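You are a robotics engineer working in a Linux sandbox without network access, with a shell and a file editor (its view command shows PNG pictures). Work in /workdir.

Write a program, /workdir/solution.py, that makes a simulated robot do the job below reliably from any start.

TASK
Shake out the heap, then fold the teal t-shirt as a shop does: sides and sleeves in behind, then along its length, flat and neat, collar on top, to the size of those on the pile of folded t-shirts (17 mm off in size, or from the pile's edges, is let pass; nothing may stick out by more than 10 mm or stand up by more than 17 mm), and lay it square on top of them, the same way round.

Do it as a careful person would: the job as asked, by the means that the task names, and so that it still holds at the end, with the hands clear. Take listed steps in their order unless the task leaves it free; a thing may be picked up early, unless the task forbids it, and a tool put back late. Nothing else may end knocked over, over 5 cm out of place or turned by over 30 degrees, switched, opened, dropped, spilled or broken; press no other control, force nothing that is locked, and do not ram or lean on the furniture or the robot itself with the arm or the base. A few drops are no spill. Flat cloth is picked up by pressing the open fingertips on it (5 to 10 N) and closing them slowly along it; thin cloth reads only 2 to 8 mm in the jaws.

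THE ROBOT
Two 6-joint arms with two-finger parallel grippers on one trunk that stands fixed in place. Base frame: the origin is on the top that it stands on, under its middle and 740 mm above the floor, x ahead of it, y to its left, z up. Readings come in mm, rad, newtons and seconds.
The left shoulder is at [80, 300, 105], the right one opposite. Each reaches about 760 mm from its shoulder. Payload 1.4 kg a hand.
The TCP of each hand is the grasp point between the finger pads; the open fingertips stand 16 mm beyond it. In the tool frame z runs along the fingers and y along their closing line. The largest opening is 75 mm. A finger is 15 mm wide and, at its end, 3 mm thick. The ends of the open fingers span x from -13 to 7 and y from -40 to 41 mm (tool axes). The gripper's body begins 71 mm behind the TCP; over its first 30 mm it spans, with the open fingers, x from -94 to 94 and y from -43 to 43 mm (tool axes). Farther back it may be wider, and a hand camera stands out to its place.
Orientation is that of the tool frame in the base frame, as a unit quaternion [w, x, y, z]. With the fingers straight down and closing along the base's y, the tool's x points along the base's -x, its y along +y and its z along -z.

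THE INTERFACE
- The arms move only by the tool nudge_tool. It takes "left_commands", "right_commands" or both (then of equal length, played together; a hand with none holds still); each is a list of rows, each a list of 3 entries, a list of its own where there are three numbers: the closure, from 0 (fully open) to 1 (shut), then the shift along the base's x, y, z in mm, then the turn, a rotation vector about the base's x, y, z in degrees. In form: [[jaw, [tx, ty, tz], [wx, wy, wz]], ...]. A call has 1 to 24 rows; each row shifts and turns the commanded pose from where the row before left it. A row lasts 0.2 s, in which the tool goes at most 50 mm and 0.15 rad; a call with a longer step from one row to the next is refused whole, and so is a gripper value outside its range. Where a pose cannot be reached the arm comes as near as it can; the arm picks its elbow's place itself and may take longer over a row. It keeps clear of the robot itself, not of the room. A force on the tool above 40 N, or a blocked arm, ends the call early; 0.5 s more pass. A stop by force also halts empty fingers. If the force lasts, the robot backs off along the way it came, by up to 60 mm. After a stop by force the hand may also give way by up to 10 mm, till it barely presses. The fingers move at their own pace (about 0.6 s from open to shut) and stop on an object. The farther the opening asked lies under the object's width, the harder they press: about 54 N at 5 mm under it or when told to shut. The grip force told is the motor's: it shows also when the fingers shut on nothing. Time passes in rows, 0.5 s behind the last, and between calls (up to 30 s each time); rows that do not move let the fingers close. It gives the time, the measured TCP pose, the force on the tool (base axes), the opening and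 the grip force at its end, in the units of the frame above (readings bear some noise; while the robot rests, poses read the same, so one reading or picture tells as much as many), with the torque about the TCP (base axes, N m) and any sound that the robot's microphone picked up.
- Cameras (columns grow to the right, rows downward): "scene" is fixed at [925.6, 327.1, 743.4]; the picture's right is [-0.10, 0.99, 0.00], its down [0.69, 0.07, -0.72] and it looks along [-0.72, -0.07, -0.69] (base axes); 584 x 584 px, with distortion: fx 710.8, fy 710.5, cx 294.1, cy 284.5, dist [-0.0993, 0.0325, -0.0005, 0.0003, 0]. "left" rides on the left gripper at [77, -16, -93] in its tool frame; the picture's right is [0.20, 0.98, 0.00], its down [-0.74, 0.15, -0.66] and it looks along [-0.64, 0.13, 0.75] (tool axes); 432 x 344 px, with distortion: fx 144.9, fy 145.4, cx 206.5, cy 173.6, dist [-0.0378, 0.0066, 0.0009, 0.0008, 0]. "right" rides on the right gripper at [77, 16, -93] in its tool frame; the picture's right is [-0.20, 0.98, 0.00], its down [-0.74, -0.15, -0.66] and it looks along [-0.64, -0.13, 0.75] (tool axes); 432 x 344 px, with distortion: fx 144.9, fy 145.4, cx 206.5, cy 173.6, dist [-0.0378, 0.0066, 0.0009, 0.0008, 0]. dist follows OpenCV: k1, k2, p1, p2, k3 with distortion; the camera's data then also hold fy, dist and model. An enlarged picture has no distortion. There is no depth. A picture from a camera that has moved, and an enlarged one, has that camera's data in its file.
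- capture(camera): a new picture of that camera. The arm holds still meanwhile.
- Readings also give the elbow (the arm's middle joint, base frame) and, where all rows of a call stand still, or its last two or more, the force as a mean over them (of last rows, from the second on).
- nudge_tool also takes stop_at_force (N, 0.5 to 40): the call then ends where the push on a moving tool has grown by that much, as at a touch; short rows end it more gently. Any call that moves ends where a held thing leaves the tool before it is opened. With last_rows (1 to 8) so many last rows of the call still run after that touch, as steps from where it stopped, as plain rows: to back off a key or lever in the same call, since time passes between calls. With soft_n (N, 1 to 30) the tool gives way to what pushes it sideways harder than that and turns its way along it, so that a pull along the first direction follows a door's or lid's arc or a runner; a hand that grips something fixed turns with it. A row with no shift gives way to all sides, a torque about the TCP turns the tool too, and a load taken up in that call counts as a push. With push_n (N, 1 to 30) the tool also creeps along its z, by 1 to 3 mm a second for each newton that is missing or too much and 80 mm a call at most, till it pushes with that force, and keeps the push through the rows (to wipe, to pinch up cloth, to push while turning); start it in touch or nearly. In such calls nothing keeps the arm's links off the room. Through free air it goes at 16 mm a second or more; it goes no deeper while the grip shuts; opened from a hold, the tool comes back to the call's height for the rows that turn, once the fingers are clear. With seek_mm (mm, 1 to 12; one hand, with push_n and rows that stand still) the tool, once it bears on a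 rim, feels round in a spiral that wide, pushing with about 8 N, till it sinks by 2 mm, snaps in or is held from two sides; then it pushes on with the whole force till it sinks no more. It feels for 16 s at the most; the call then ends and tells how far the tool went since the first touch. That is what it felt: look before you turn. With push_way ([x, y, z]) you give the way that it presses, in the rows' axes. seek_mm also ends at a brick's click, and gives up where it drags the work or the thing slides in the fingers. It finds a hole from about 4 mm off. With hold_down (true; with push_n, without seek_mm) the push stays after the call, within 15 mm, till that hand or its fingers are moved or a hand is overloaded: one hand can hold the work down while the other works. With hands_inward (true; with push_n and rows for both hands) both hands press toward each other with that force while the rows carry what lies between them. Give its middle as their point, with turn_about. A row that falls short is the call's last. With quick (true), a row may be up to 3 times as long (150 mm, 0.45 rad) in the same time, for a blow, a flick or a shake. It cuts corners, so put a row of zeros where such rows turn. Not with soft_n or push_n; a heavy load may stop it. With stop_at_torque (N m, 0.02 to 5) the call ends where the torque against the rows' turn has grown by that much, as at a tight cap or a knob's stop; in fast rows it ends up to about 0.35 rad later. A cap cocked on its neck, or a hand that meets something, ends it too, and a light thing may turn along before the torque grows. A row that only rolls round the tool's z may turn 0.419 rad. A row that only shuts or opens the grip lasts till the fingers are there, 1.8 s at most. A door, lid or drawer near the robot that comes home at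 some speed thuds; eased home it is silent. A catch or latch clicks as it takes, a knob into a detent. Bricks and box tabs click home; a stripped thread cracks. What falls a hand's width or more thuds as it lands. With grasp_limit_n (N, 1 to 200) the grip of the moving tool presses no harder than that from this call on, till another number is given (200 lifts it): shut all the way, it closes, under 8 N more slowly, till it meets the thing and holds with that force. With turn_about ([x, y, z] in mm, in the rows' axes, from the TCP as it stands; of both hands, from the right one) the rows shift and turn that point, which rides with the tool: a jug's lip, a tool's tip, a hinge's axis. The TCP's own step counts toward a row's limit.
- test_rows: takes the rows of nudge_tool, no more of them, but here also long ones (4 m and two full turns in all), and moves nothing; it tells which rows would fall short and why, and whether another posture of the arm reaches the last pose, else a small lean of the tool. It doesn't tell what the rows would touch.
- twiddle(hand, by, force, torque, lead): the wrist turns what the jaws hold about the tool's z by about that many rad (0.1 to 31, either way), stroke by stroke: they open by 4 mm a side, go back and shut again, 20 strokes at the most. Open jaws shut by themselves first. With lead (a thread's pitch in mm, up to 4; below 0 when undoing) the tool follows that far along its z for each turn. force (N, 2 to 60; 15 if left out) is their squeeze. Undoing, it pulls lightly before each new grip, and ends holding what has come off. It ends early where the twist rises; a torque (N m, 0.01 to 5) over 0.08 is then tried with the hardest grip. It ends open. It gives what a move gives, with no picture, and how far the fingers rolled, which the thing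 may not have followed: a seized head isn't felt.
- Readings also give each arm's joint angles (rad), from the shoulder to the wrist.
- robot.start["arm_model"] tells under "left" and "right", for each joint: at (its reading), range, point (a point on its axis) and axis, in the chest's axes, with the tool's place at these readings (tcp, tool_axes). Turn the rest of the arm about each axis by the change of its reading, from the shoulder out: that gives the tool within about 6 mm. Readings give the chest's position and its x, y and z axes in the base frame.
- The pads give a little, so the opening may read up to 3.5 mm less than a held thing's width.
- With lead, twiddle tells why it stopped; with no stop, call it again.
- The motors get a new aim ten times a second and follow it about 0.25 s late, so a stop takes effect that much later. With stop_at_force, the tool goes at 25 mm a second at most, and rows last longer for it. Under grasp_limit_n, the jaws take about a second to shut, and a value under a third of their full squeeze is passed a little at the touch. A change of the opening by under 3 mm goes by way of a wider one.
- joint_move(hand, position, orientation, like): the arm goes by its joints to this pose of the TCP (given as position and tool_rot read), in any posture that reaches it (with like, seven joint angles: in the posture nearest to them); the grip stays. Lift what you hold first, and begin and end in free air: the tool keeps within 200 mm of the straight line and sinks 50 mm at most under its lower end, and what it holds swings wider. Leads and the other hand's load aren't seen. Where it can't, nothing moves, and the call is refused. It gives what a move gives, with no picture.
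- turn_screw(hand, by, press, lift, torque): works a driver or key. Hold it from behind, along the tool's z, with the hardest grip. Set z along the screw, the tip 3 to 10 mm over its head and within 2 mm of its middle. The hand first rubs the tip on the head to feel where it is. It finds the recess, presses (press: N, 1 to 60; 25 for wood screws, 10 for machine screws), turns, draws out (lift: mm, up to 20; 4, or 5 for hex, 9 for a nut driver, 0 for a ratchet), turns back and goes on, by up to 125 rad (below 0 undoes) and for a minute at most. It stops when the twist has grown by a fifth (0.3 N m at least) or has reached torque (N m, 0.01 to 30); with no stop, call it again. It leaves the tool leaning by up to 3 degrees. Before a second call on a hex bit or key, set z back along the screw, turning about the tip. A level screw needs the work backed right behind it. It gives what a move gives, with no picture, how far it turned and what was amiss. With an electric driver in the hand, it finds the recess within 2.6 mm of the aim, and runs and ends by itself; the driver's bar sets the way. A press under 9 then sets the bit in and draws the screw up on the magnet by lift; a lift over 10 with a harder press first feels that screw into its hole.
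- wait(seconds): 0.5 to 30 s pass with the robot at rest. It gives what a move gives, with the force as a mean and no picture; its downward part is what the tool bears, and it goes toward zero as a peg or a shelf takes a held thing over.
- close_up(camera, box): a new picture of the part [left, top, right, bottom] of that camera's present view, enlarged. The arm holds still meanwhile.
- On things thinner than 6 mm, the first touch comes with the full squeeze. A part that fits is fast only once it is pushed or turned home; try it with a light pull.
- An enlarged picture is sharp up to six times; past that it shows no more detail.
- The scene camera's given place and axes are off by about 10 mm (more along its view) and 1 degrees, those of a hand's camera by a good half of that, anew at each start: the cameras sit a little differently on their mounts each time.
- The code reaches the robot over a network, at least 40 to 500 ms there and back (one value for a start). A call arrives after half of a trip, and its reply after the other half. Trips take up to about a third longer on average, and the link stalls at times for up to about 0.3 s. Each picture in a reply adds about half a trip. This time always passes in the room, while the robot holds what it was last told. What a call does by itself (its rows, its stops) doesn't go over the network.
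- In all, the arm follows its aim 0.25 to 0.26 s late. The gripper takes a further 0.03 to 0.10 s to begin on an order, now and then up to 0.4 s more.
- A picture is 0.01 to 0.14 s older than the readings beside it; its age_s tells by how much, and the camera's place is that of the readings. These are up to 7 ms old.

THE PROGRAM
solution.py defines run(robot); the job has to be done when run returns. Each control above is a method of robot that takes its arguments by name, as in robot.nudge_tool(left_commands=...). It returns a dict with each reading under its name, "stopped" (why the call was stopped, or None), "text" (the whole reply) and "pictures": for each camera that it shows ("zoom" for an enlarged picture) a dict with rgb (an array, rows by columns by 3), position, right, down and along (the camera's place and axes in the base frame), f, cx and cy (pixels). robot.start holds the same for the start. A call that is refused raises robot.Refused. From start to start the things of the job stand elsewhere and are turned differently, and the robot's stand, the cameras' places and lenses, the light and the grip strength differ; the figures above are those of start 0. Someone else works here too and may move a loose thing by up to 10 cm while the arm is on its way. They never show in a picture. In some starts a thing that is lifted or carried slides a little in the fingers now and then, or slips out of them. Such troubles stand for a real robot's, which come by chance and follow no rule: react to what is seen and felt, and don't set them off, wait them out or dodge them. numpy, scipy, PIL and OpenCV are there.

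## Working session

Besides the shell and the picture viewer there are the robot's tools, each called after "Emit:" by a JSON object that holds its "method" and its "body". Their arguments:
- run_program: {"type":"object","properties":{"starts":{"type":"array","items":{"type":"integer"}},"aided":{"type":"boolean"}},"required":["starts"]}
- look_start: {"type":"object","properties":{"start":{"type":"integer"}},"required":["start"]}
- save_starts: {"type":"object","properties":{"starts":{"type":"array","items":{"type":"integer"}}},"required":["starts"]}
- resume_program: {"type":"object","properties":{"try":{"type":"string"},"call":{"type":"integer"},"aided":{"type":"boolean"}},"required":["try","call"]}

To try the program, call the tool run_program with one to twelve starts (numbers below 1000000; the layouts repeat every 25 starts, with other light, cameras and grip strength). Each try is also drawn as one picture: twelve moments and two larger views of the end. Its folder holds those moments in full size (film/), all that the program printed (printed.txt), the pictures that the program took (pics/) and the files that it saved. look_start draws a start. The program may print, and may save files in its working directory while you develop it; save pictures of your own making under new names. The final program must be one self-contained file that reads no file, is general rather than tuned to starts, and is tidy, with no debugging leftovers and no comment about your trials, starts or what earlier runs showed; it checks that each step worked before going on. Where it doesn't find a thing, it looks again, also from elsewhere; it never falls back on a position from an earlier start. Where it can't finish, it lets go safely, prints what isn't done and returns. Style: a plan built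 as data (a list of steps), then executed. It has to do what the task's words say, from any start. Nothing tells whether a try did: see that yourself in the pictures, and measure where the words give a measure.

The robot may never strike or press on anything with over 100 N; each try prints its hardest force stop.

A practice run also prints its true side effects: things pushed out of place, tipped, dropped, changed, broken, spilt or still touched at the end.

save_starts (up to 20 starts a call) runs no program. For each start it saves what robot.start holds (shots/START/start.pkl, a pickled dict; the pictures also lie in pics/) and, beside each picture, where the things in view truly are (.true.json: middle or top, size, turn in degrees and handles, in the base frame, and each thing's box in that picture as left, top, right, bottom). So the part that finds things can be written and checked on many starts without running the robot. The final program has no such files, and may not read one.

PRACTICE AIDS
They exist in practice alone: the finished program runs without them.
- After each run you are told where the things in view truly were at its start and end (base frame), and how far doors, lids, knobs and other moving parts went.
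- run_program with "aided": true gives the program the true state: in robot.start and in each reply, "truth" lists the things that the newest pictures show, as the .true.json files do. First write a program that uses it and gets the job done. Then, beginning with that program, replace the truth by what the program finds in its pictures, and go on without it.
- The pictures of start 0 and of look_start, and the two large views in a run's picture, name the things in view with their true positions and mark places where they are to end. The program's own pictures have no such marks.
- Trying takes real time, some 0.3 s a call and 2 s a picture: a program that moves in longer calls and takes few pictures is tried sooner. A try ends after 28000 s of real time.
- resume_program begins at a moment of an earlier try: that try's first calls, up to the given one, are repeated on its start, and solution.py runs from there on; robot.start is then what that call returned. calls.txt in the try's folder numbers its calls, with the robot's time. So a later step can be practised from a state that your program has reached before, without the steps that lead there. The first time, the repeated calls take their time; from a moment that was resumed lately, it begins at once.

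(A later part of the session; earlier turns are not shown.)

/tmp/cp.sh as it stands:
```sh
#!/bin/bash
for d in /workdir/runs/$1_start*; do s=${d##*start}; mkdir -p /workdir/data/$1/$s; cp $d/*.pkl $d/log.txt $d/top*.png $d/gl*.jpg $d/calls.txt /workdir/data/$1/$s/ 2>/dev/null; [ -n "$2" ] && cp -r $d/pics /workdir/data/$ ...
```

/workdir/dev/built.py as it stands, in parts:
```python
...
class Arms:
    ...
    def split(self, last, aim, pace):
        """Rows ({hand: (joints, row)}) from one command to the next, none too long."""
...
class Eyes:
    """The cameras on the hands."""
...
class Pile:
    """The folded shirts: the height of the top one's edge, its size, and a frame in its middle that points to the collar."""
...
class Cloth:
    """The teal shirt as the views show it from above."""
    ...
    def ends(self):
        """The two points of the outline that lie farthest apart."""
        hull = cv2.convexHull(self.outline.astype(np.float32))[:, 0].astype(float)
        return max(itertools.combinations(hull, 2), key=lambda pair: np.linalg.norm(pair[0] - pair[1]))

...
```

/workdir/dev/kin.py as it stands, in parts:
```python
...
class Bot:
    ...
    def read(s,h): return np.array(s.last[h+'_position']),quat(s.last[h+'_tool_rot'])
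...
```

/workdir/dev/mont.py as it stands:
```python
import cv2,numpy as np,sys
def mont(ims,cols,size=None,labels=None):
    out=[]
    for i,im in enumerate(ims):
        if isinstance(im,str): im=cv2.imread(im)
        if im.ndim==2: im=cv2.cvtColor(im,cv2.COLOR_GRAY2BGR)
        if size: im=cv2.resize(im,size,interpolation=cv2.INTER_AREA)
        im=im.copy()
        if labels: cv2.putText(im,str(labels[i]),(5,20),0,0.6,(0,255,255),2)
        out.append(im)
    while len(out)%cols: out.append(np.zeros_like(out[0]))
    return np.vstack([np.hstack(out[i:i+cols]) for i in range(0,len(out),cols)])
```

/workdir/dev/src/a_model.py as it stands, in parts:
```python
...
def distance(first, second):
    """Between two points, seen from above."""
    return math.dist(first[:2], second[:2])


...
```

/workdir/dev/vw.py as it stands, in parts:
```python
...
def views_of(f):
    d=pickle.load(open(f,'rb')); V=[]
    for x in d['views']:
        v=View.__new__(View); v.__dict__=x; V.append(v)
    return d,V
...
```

```bash
cd /workdir/dev; /tmp/cp.sh 057; cat tops.py; grep -h "RESULT\|VARIANT\|NEXT" /workdir/data/057/*/log.txt | cut -c1-150; python tops.py 057 25,27,30,36 270 7
```

```text
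/dev/vda        252G   11G   71G  13% /
import sys,glob,os; sys.path.insert(0,'/workdir/dev')
from mont import *
run=sys.argv[1]; S=sys.argv[2].split(','); w=int(sys.argv[3]) if len(sys.argv)>3 else 300; rows=[]
for s in S:
    d=f'/workdir/runs/{run}_start{s}'; d=d if glob.glob(d+'/top*') else f'/workdir/data/{run}/{s}'
    fs=sorted(glob.glob(d+'/top*.png')); rows.append([(cv2.imread(f)[30:330,60:440],f'{s}:{f[-7:-4]}') for f in fs])
n=int(sys.argv[4]) if len(sys.argv)>4 else max(map(len,rows)); ims=[]; lab=[]
for r in rows:
    r=r+[(np.zeros((10,10,3),np.uint8),'')]*(-len(r)%n); ims+=[a for a,b in r]; lab+=[b for a,b in r]
cv2.imwrite('/workdir/dev/m1.png',mont(ims,n,(w,int(w*300/380)),lab))
VARIANT {'first': -13, 'second': -6.5, 'hem': -9.5, 'crease': -6, 'skew': 1, 'turn': 1, 'half': 44}
RESULT back,right,front,left -2,9,1,8 size -1,17 bulges 9,6,2 ledges 0,0 hump 4.0 pile 217 177 31.5
NEXT {'first': -13, 'second': -6.5, 'hem': -9.5, 'crease': -6, 'skew': 2.5, 'turn': 1.5, 'half': 38}
VARIANT {'first': -13, 'second': -6.5, 'hem': -9.5, 'crease': -6, 'skew': 2.5, 'turn': 1.5, 'half': 38}
RESULT back,right,front,left 4,6,4,3 size 7,9 bulges 9,7,3 ledges 8,0 hump 8.0 pile 212 174 31.5
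NEXT {'first': -13, 'second': -6.5, 'hem': -9.5, 'crease': -6, 'skew': 2.5, 'turn': 0, 'half': 44}
VARIANT {'first': -13, 'second': -6.5, 'hem': -9.5, 'crease': -6, 'skew': 2.5, 'turn': 0, 'half': 44}
RESULT back,right,front,left -8,5,6,5 size -2,10 bulges 7,8,2 ledges 6,0 hump 12.0 pile 215 177 31.5
NEXT {'first': -13, 'second': -6.5, 'hem': -9.5, 'crease': -6, 'skew': 1, 'turn': 2.5, 'half': 38}
RESULT back,right,front,left -4,0,2,5 size -2,5 bulges 10,11,5 ledges 0,8 hump 8.0 pile 215 177 31.5
NEXT {'first': -13, 'second': -6.5, 'hem': -9.5, 'crease': -6, 'skew': 1, 'turn': 2.5, 'half': 38}
VARIANT {'first': -13, 'second': -6.5, 'hem': -9.5, 'crease': -6, 'skew': 1, 'turn': 2.5, 'half': 38}
RESULT back,right,front,left 1,7,-2,10 size -1,17 bulges 9,11,3 ledges 0,10 hump 12.0 pile 213 175 31.5
NEXT {'first': -13, 'second': -6.5, 'hem': -9.5, 'crease': -6, 'skew': 1, 'turn': 1, 'half': 44}
VARIANT {'first': -13, 'second': -6.5, 'hem': -9.5, 'crease': -6, 'skew': 1, 'turn': 1, 'half': 44}
RESULT back,right,front,left -4,14,3,2 size -1,16 bulges 16,5,2 ledges 0,0 hump 8.0 pile 219 178 31.5
NEXT {'first': -13, 'second': -6.5, 'hem': -9.5, 'crease': -6, 'skew': 2.5, 'turn': 0, 'half': 44}
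VARIANT {'first': -13, 'second': -6.5, 'hem': -9.5, 'crease': -6, 'skew': 2.5, 'turn': 1.5, 'half': 38}
RESULT back,right,front,left -2,-3,1,-6 size -1,-10 bulges 3,5,2 ledges 0,0 hump 10.0 pile 217 177 31.5
NEXT {'first': -13, 'second': -6.5, 'hem': -9.5, 'crease': -6, 'skew': 1, 'turn': 2.5, 'half': 38}
VARIANT {'first': -13, 'second': -6.5, 'hem': -9.5, 'crease': -6, 'skew': 2.5, 'turn': 0, 'half': 44}
VARIANT {'first': -13, 'second': -6.5, 'hem': -9.5, 'crease': -6, 'skew': 1, 'turn': 2.5, 'half': 38}
RESULT back,right,front,left 5,10,3,7 size 8,17 bulges 6,4,3 ledges 0,0 hump 10.0 pile 221 177 31.5
NEXT {'first': -13, 'second': -6.5, 'hem': -9.5, 'crease': -6, 'skew': 2.5, 'turn': 1.5, 'half': 38}
RESULT back,right,front,left 3,6,1,8 size 4,14 bulges 11,6,6 ledges 0,0 hump 8.0 pile 221 177 31.5
NEXT {'first': -13, 'second': -6.5, 'hem': -9.5, 'crease': -6, 'skew': 2.5, 'turn': 1.5, 'half': 38}
VARIANT {'first': -13, 'second': -6.5, 'hem': -9.5, 'crease': -6, 'skew': 1, 'turn': 1, 'half': 44}
RESULT back,right,front,left -6,4,8,4 size 3,8 bulges 9,5,2 ledges 0,0 hump 22.0 pile 214 175 31.5
NEXT {'first': -13, 'second': -6.5, 'hem': -9.5, 'crease': -6, 'skew': 1, 'turn': 2.5, 'half': 38}
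VARIANT {'first': -13, 'second': -6.5, 'hem': -9.5, 'crease': -6, 'skew': 2.5, 'turn': 1.5, 'half': 38}
RESULT back,right,front,left -1,-3,5,-3 size 4,-5 bulges 8,3,3 ledges 0,0 hump 12.0 pile 218 176 31.5
NEXT {'first': -13, 'second': -6.5, 'hem': -9.5, 'crease': -6, 'skew': 1, 'turn': 1, 'half': 44}
VARIANT {'first': -13, 'second': -6.5, 'hem': -9.5, 'crease': -6, 'skew': 2.5, 'turn': 0, 'half': 44}
RESULT back,right,front,left 2,18,6,-6 size 8,12 bulges 9,4,9 ledges 0,0 hump 8.0 pile 216 174 31.5
NEXT {'first': -13, 'second': -6.5, 'hem': -9.5, 'crease': -6, 'skew': 2.5, 'turn': 1.5, 'half': 38}
RESULT back,right,front,left 3,21,2,-5 size 5,15 bulges 13,6,3 ledges 0,0 hump 10.0 pile 216 174 31.5
NEXT {'first': -13, 'second': -6.5, 'hem': -9.5, 'crease': -6, 'skew': 2.5, 'turn': 1.5, 'half': 38}
VARIANT {'first': -13, 'second': -6.5, 'hem': -9.5, 'crease': -6, 'skew': 1, 'turn': 2.5, 'half': 38}
RESULT none 10,-9,-12,13 0.9117789845378022 False
NEXT {'first': -13, 'second': -6.5, 'hem': -9.5, 'crease': -6, 'skew': 2.5, 'turn': 0, 'half': 44}
```

View /workdir/dev/m1.png

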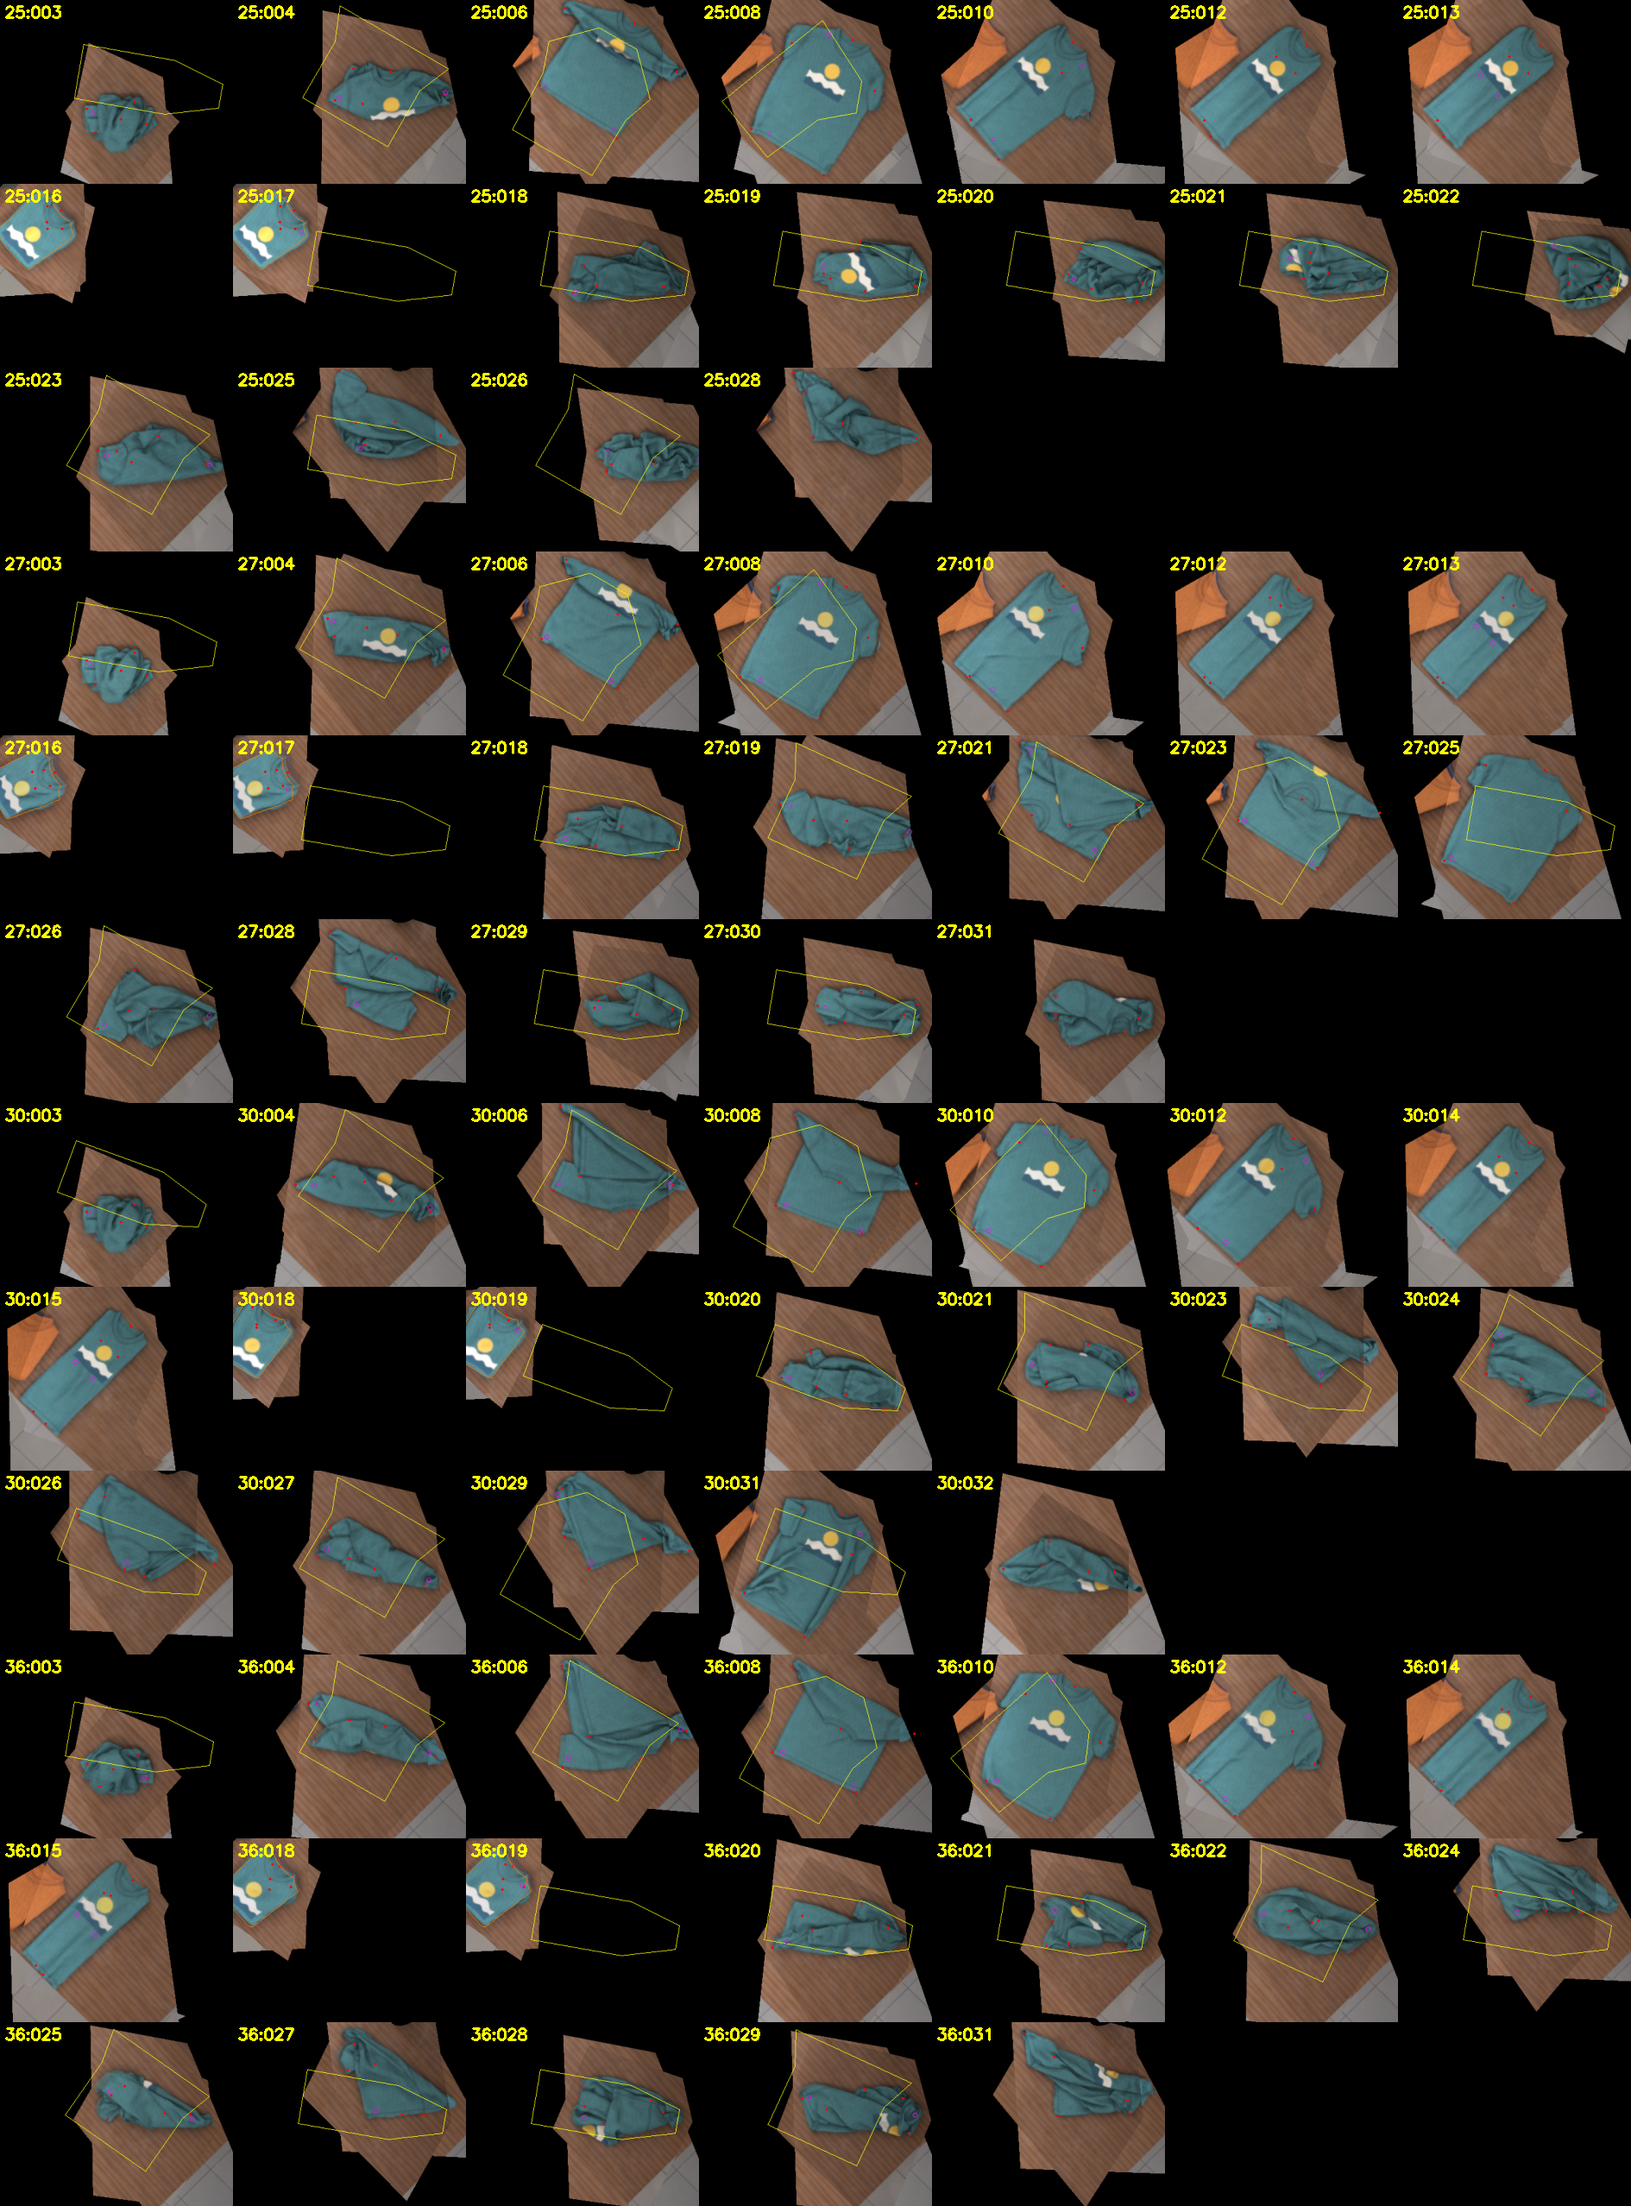

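```bash
cd /workdir/dev; cat > tops2.py <<'E'
import sys,glob,os,re; sys.path.insert(0,'/workdir/dev')
from mont import *
run=sys.argv[1]; w=int(sys.argv[3]); n=int(sys.argv[4]); ims=[]; lab=[]
K={'string':'S','shake':'K','lay it':'H','fold the first':'A','fold the second':'B','fold it along':'P'}
for s in sys.argv[2].split(','):
    d=f'/workdir/data/{run}/{s}'; d=d if glob.glob(d+'/top*') else f'/workdir/runs/{run}_start{s}'; row=[]; op=''; started=s in sys.argv[5:]
    for l in open(d+'/log.txt'):
        if l.startswith('OP '): op=next(v for k,v in K.items() if l[3:].startswith(k))
        m=re.match(r'SEEN k(\d+)',l)
        if m and started and op not in('A','B','P') or m and op=='': row.append((cv2.imread(f'{d}/top{m.group(1)}.png')[30:330,60:440],f'{s}:{m.group(1)} {op}')) if started else 0
        if m and op=='P': started=True
    row+=[(np.zeros((10,10,3),np.uint8),'')]*(-len(row)%n); ims+=[a for a,b in row]; lab+=[b for a,b in row]
cv2.imwrite('/workdir/dev/m1.png',mont(ims,n,(w,int(w*300/380)),lab))
E
python tops2.py 057 29,38,40,41,44,47,48,49 240 8 40
```

```text
(no output)
```

View /workdir/dev/m1.png

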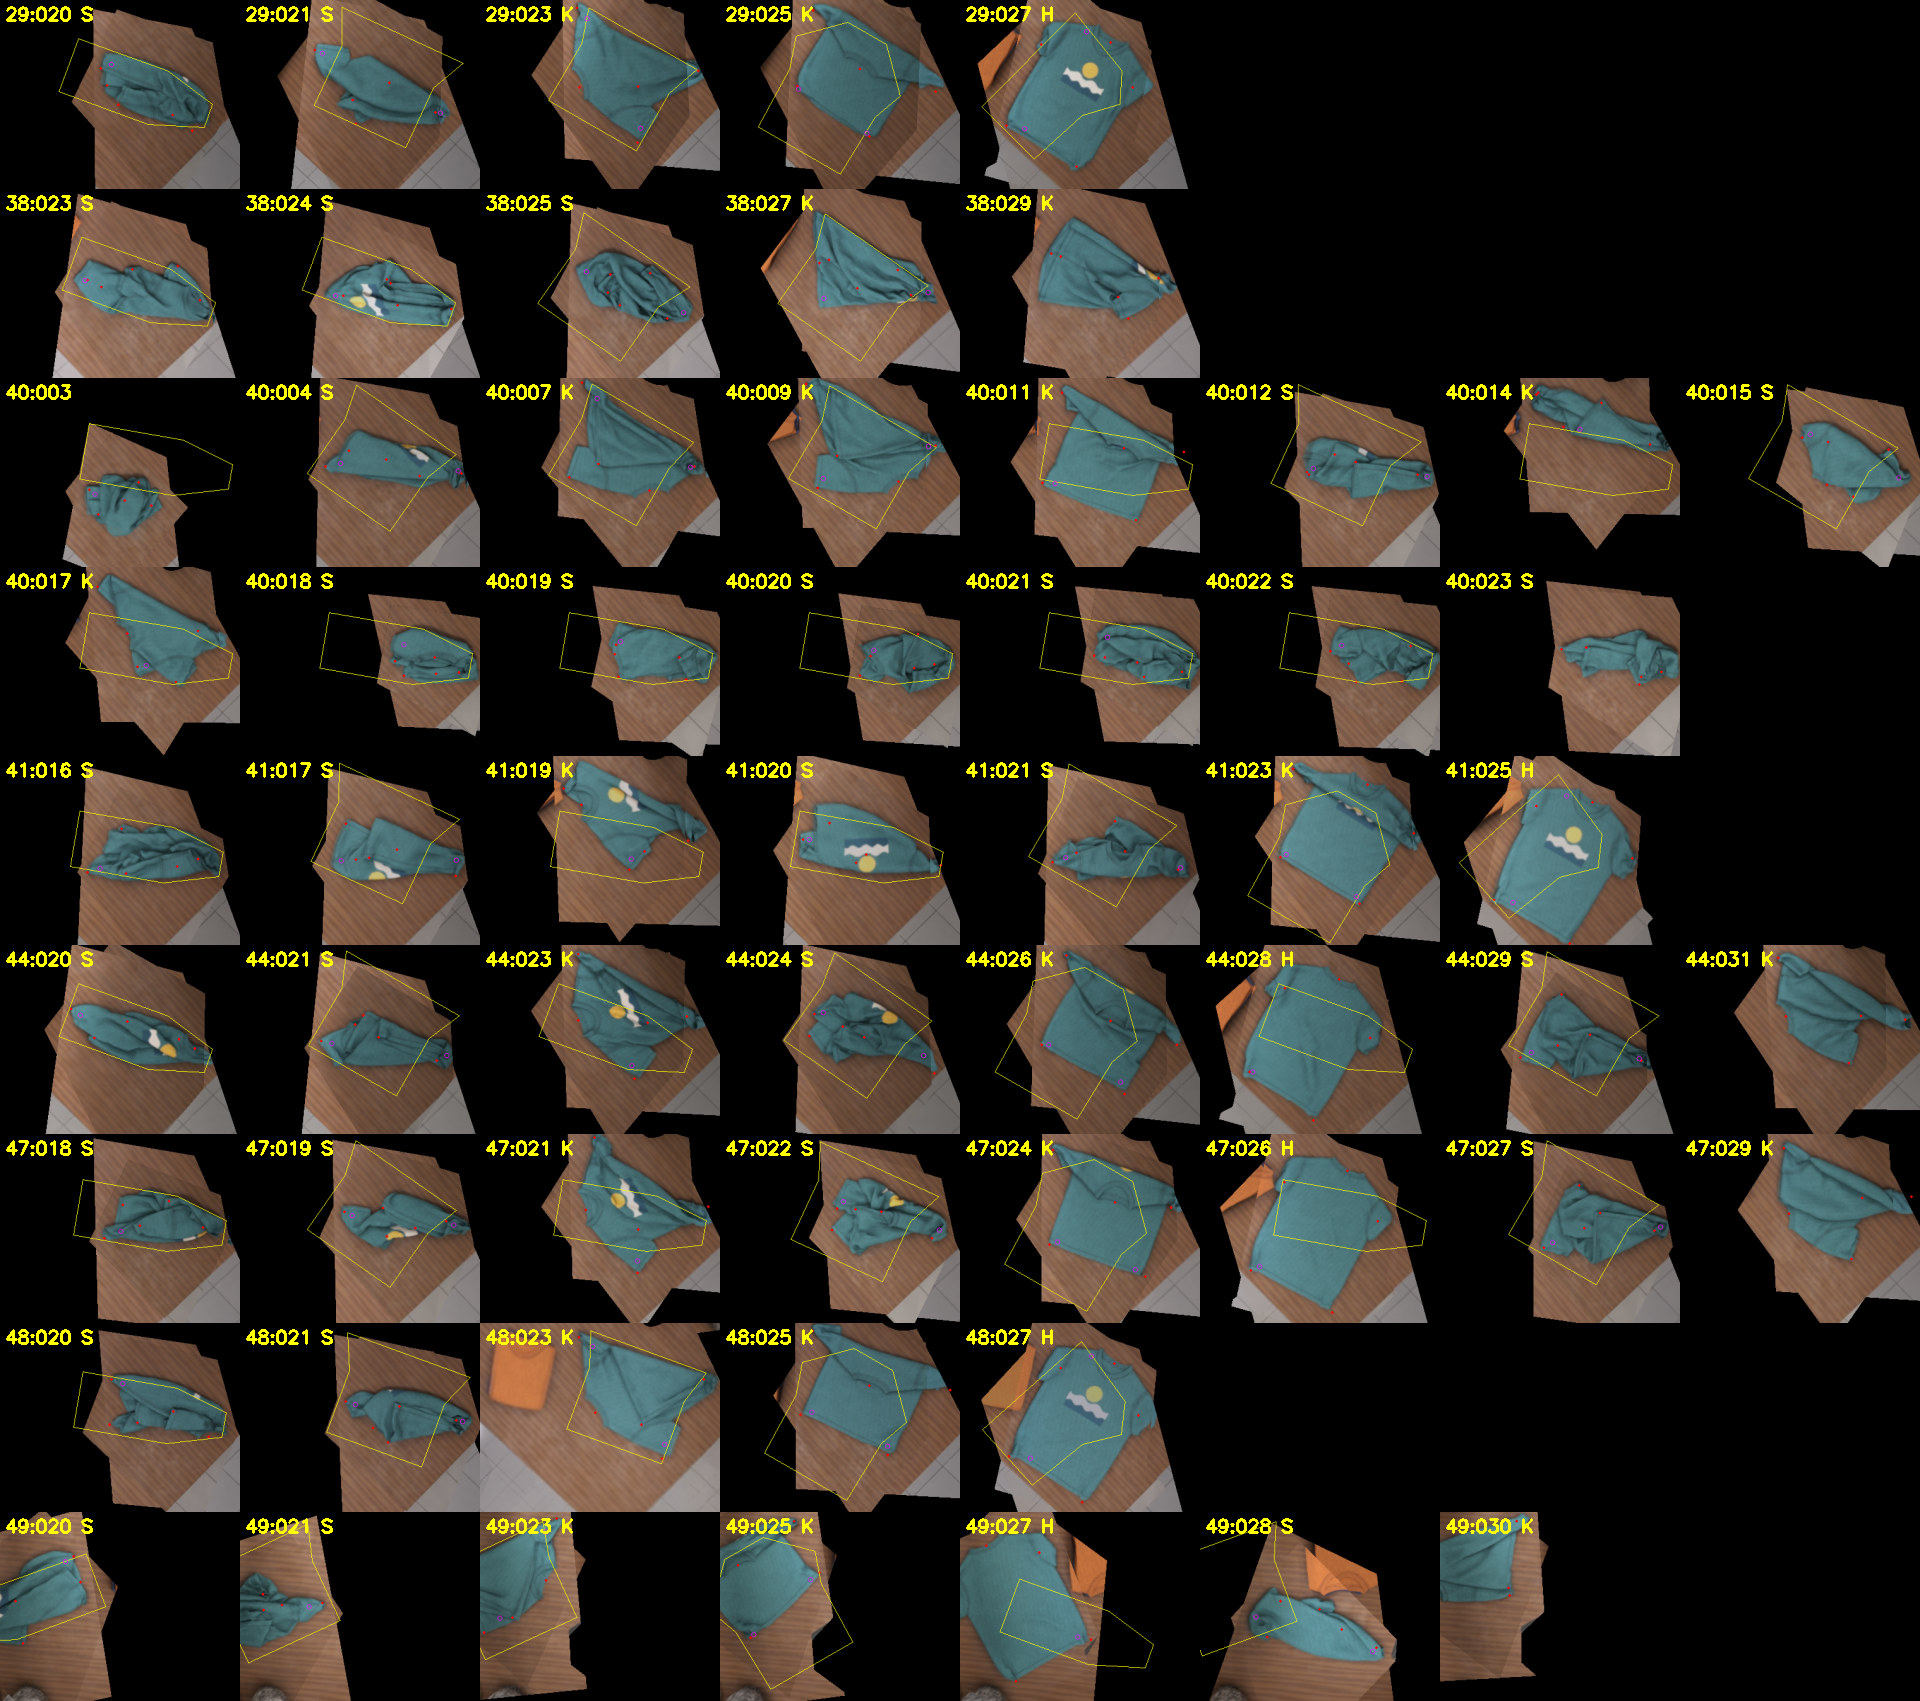

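```bash
cd /workdir/dev; python - <<'E'
import re,glob,pickle,sys
sys.path.insert(0,'/tmp'); from e1 import *
ims=[];lab=[]
for D in sorted(glob.glob('/workdir/data/057/*')):
    L=open(D+'/log.txt').read(); out=[]
    for p in L.split('OP ')[1:]:
        k=re.findall(r'SEEN k(\d+)',p)
        if not k: continue
        if p.startswith('string'):
            op=re.findall(r'pinch.shut .* op ([\d.]+)',p); d,W=views_of(f'{D}/k{k[0]}_cloth.pkl'); e=Eyes.__new__(Eyes); e.wood=d['wood']; c=Cloth(e,W,4)
            out.append(f"{op[-1] if op else ''}:{distance(*c.ends()):.0f}")
        if p.startswith('fold it along'):
            fp=[f for f in sorted(glob.glob(D+'/k*_pile.pkl')) if f<f'{D}/k{k[0]}'][-1]; d,V_=views_of(fp); e=Eyes.__new__(Eyes); e.wood=d['wood']; P=Pile(e,V_)
            ims.append(top(views_of(f'{D}/k{k[0]}_cloth.pkl')[1][-1],P.height+28,P.frame,135,1.4,(225,185),.95)); lab.append(D[-2:]); out.append('P')
    print(D[-2:],' '.join(out))
cv2.imwrite('/workdir/dev/m1.png',mont(ims,5,None,lab))
E
grep -B6 -A3 "TROUBLE" /workdir/data/057/40/log.txt | cut -c1-420
```

```text
25 2.4:406 P 2.7:389 4.5:378 7.1:332 2.7:358 7.7:299 3.3:410 3.0:371
27 1.9:431 P 3.1:410 2.3:452 2.6:401 3.0:326 7.9:343 6.5:352
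29 2.0:473 P 3.8:392 4.2:473 P
30 1.9:478 P 2.6:409 3.2:382 1.7:437 3.6:409 2.6:472
36 3.4:480 P 3.5:432 6.9:350 2.7:400 2.7:369 2.8:352 3.0:402
38 3.0:444 2.2:463 P 3.2:463 7.5:408 1.3:392
40 2.5:454 3.0:403 4.8:376 6.6:287 5.9:339 6.9:300 6.4:339 6.9:344 7.3:370
41 2.8:395 P 2.9:415 2.1:415 3.0:454 2.9:429 P
44 2.4:467 P 5.7:478 4.9:423 3.7:431 5.3:410
47 2.6:409 P 3.4:383 3.6:409 3.2:367 2.8:410
48 4.5:482 P 5.8:397 7.4:401 P
49 5.6:441 P 2.3:442 3.1:439 2.7:444
  carry.carry t=111.7 r68 | l 606,255,358 e 2,-5,-2 F 2,-1,3 op 6.2 | r 382,-56,355 e -2,0,-5 F 1,2,2 op 4.2 gap 226  
     gl005 [[[355,-97,347],[478,61,189],[615,266,352],[444,20,68]],[583,187,195]] 0.17 381.0
  hang_and_lay.shake t=114.2 r30 | l 608,258,334 e 4,-1,-26 F -2,0,-2 op 6.1 | r 384,-53,348 e 1,3,-12 F 0,1,1 op 3.8 gap 228  
  carry.carry t=119.8 r60 | l 370,421,33 e 20,-17,23 F 2,0,0 op 4.3 | r 156,99,26 e 26,-23,16 F -1,-2,-1 op 3.7 gap 133  
  carry.carry t=121.0 r15 | l 359,435,14 e 9,-3,4 F 0,-1,4 op 4.3 | r 137,125,14 e 7,2,4 F -1,-2,0 op 4.2 gap 117  
  release.grip t=122.8 r21 | l 360,434,15 e 10,-4,5 F 0,0,1 op 37.1 | r 131,128,19 e 1,6,9 F -1,-2,2 op 38.0 gap 113  ["left hand out of reach, approached as far as the arm can: row 1 (row 1: the arm can't take that pose from this posture; short by 0.0 mm and 0.052 rad)"]
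TROUBLE an arm fell short
     gl006 [[[126,81,12],[372,134,8],[381,437,19],[414,42,1]],[456,297,2]] 0.53 42.0
  release.grip t=125.4 r29 | l 360,435,15 e 0,1,0 F -1,0,2 op 37.1  
  let_go.release t=126.6 r12 | l 368,437,97 e 8,3,2 F 0,-1,0 op 37.2  
```

View /workdir/dev/m1.png

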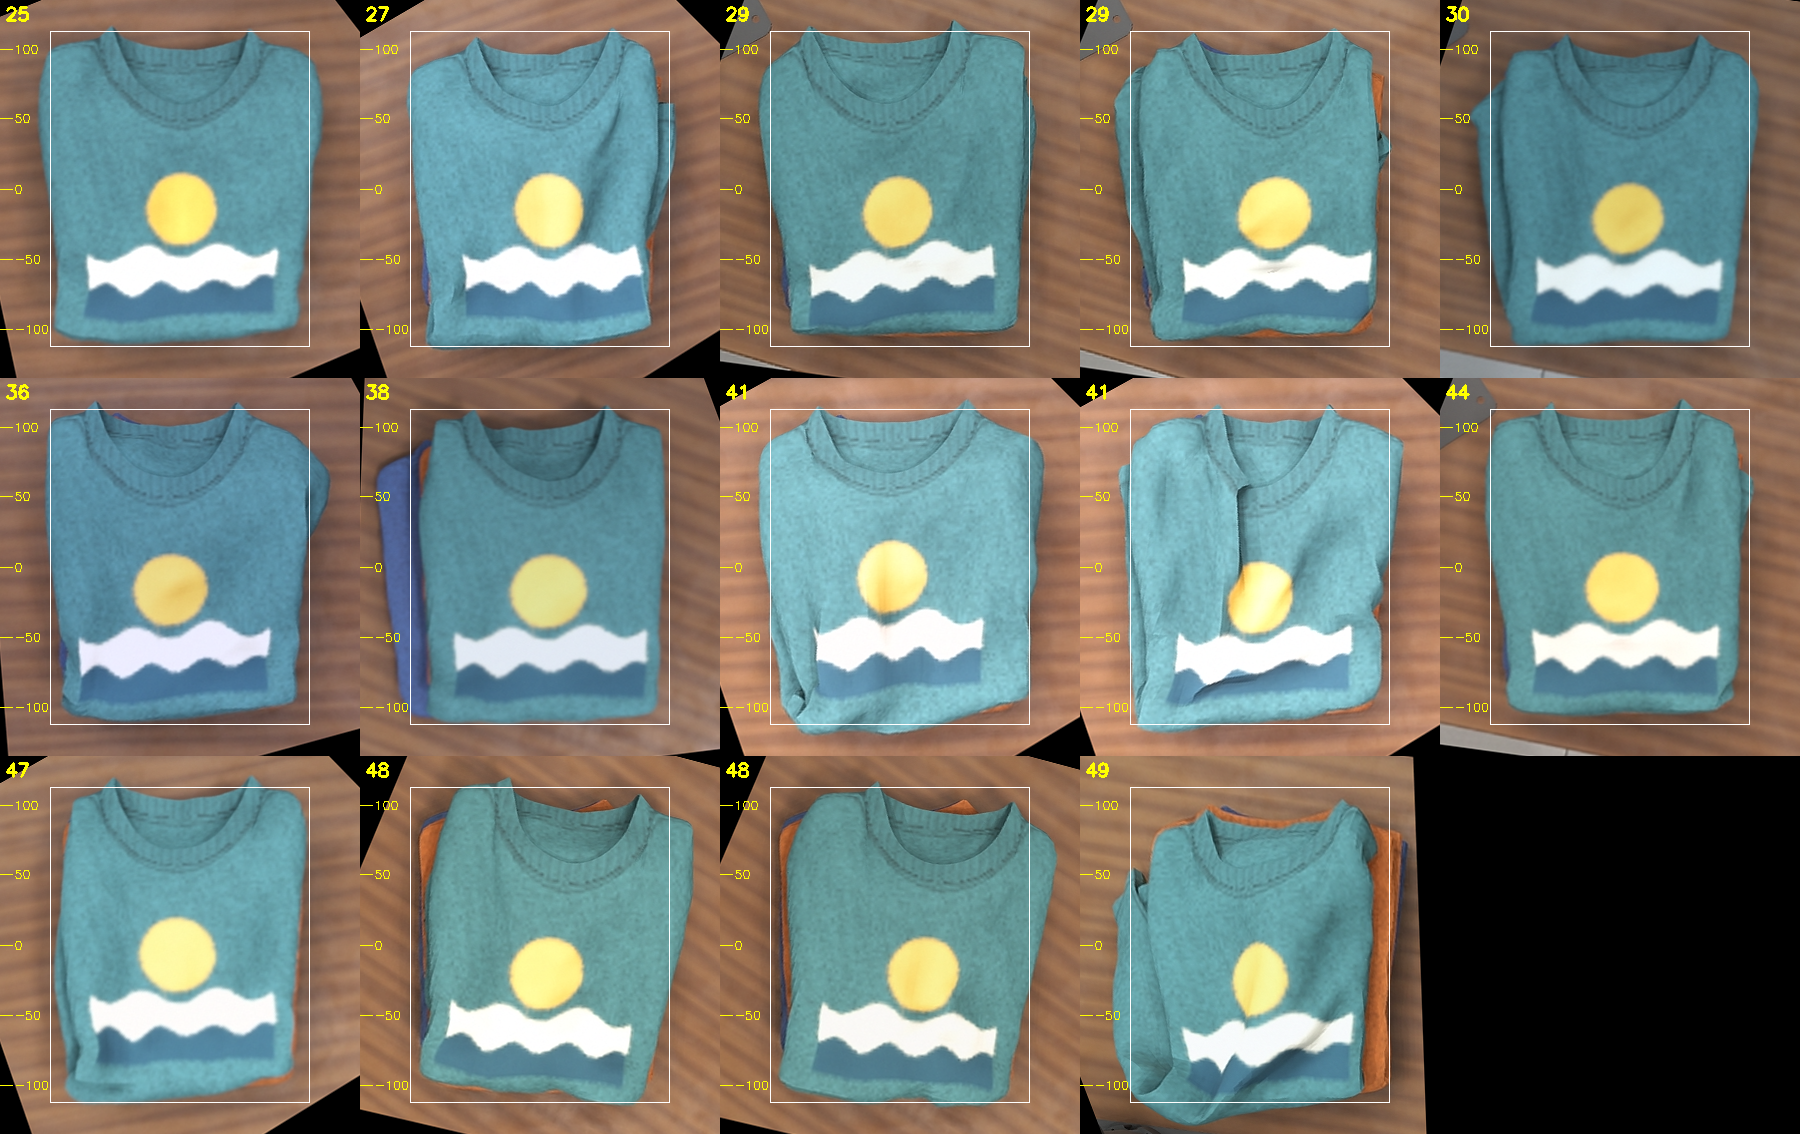

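```bash
cd /workdir/dev; wc -l src/*.py; cat src/h_run.py; cat x_var.py; cat build.py
```

```text
  269 src/a_model.py
  176 src/b_arms.py
  241 src/c_eyes.py
  163 src/d_things.py
   65 src/e_shirt.py
  208 src/f_bench.py
  287 src/g_job.py
   56 src/h_run.py
 1465 total
# ------------------------------------------------------------------ the plan

Step = collections.namedtuple('Step', 'name needs act')     # needs() gives what act works on, or None
MOST_STEPS, MOST_SECONDS = 56, 4.2 * 3600
LAST_ROUND = 0.76                       # share of that allowance after which the shirt is not taken off the pile again


def next_step(plan, taken):
    """The latest step of the plan that the shirt is ready for, and what it works on. Folds come only in their order."""
    latest = min(max(3, taken[-1] + 1 if taken else 0), len(plan) - 1)
    if len(taken) > 2 and taken[-3] == taken[-2] == taken[-1] > 0:
        latest = 0
    return next((index, subject) for index in range(latest, -1, -1) if (subject := plan[index].needs()) is not None)


def carry_out(job, plan):
    """Take steps until the shirt lies neatly on the pile. While much time is left, it has to be well within the limits."""
    taken, begun = [], time.time()
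    for count in range(MOST_STEPS + 1):
        spent, piled = max(count / MOST_STEPS, (time.time() - begun) / MOST_SECONDS), job.laid.how == 'piled'
        try:
            if piled and job.neat_on_pile(np.interp(spent, (0.3, LAST_ROUND), (0.8, 1))):
                return True
            if spent >= (LAST_ROUND if piled else 1):
                break
            index, subject = next_step(plan, taken)
            if out_of_time(taken, index): return False  #dev
            print(plan[index].name)
            trace('OP', plan[index].name, 'min', round((_time.time() - _T0) / 60))  #dev
            taken.append(index)
            job.laid = plan[index].act(subject)
        except MISHAPS as trouble:
            print('  trouble:', trouble)
            trace('TROUBLE', trouble if isinstance(trouble, Trouble) else __import__('traceback').format_exc()); glance(job)  #dev
            job.recover()
    return False


def run(robot):
    job = Job(robot)
    plan = [Step('string the heap out', job.loose_end, job.string_out),
            Step('shake it out by two corners', job.far_corners, job.spread),
            Step('lay it flat from its hem', job.hem, job.spread_from_hem),
            Step('fold the first side in behind', job.first_crease, job.fold_first_side),
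            Step('fold the second side in behind', job.second_crease, job.fold_second_side),
            Step('fold it along its length onto the pile', job.strip, job.fold_onto_pile)]
    try:
        job.survey()
        done = carry_out(job, plan)
    except MISHAPS as trouble:
        print('giving up:', trouble)
        trace('GIVING UP', __import__('traceback').format_exc())  #dev
        done = False
        with contextlib.suppress(*MISHAPS):
            job.let_go()
    print('The teal shirt lies folded on the pile.' if done else 'Not done: the teal shirt is not neatly folded on the pile.')
_S=[25,27,29,30,36,38,40,41,44,47,48,49]; _i=_S.index(_START) if _START in _S else _START
_VS=[dict(skew=1,turn=1,half=44),dict(skew=2.5,turn=1.5,half=38),dict(skew=2.5,turn=0,half=44),dict(skew=1,turn=2.5,half=38)]
V.update(first=-13,second=-6.5,hem=-9.5,crease=-6,**_VS[_i%4])
def out_of_time(taken,index): return taken.count(5)>=2 or (_time.time()-_T0)/60>(80 if index>3 else 74 if index>2 else 66)
_neat=Job.neat_on_pile
def _forced(self,strictness):
    trace('ACCEPT',_neat(self,strictness)); V.update(_VS[(_i+1+_i//4)%4]); trace('NEXT',V); return False
Job.neat_on_pile=_forced
_run=run
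def run(robot):
    trace('VARIANT',V)
    try: _run(robot)
    except Exception:
        import traceback; trace('CRASH',traceback.format_exc())
    trace('END min',round((_time.time()-_T0)/60))
# build.py [final] [extra files]: concatenates src/*.py into solution.py
import sys,glob
final='final' in sys.argv; extra=[a for a in sys.argv[1:] if a!='final']
parts=[open(f).read() for f in sorted(glob.glob('/workdir/dev/src/*.py'))]
if final: text='\n\n'.join(''.join(l for l in p.splitlines(True) if not l.rstrip().endswith('#dev')) for p in parts)
else: text='\n\n'.join([parts[0],open('/workdir/dev/hooks.py').read()]+parts[1:]+[open(f).read() for f in extra])
open('/workdir/solution.py','w').write(text); open('/workdir/dev/built.py','w').write(text)
```

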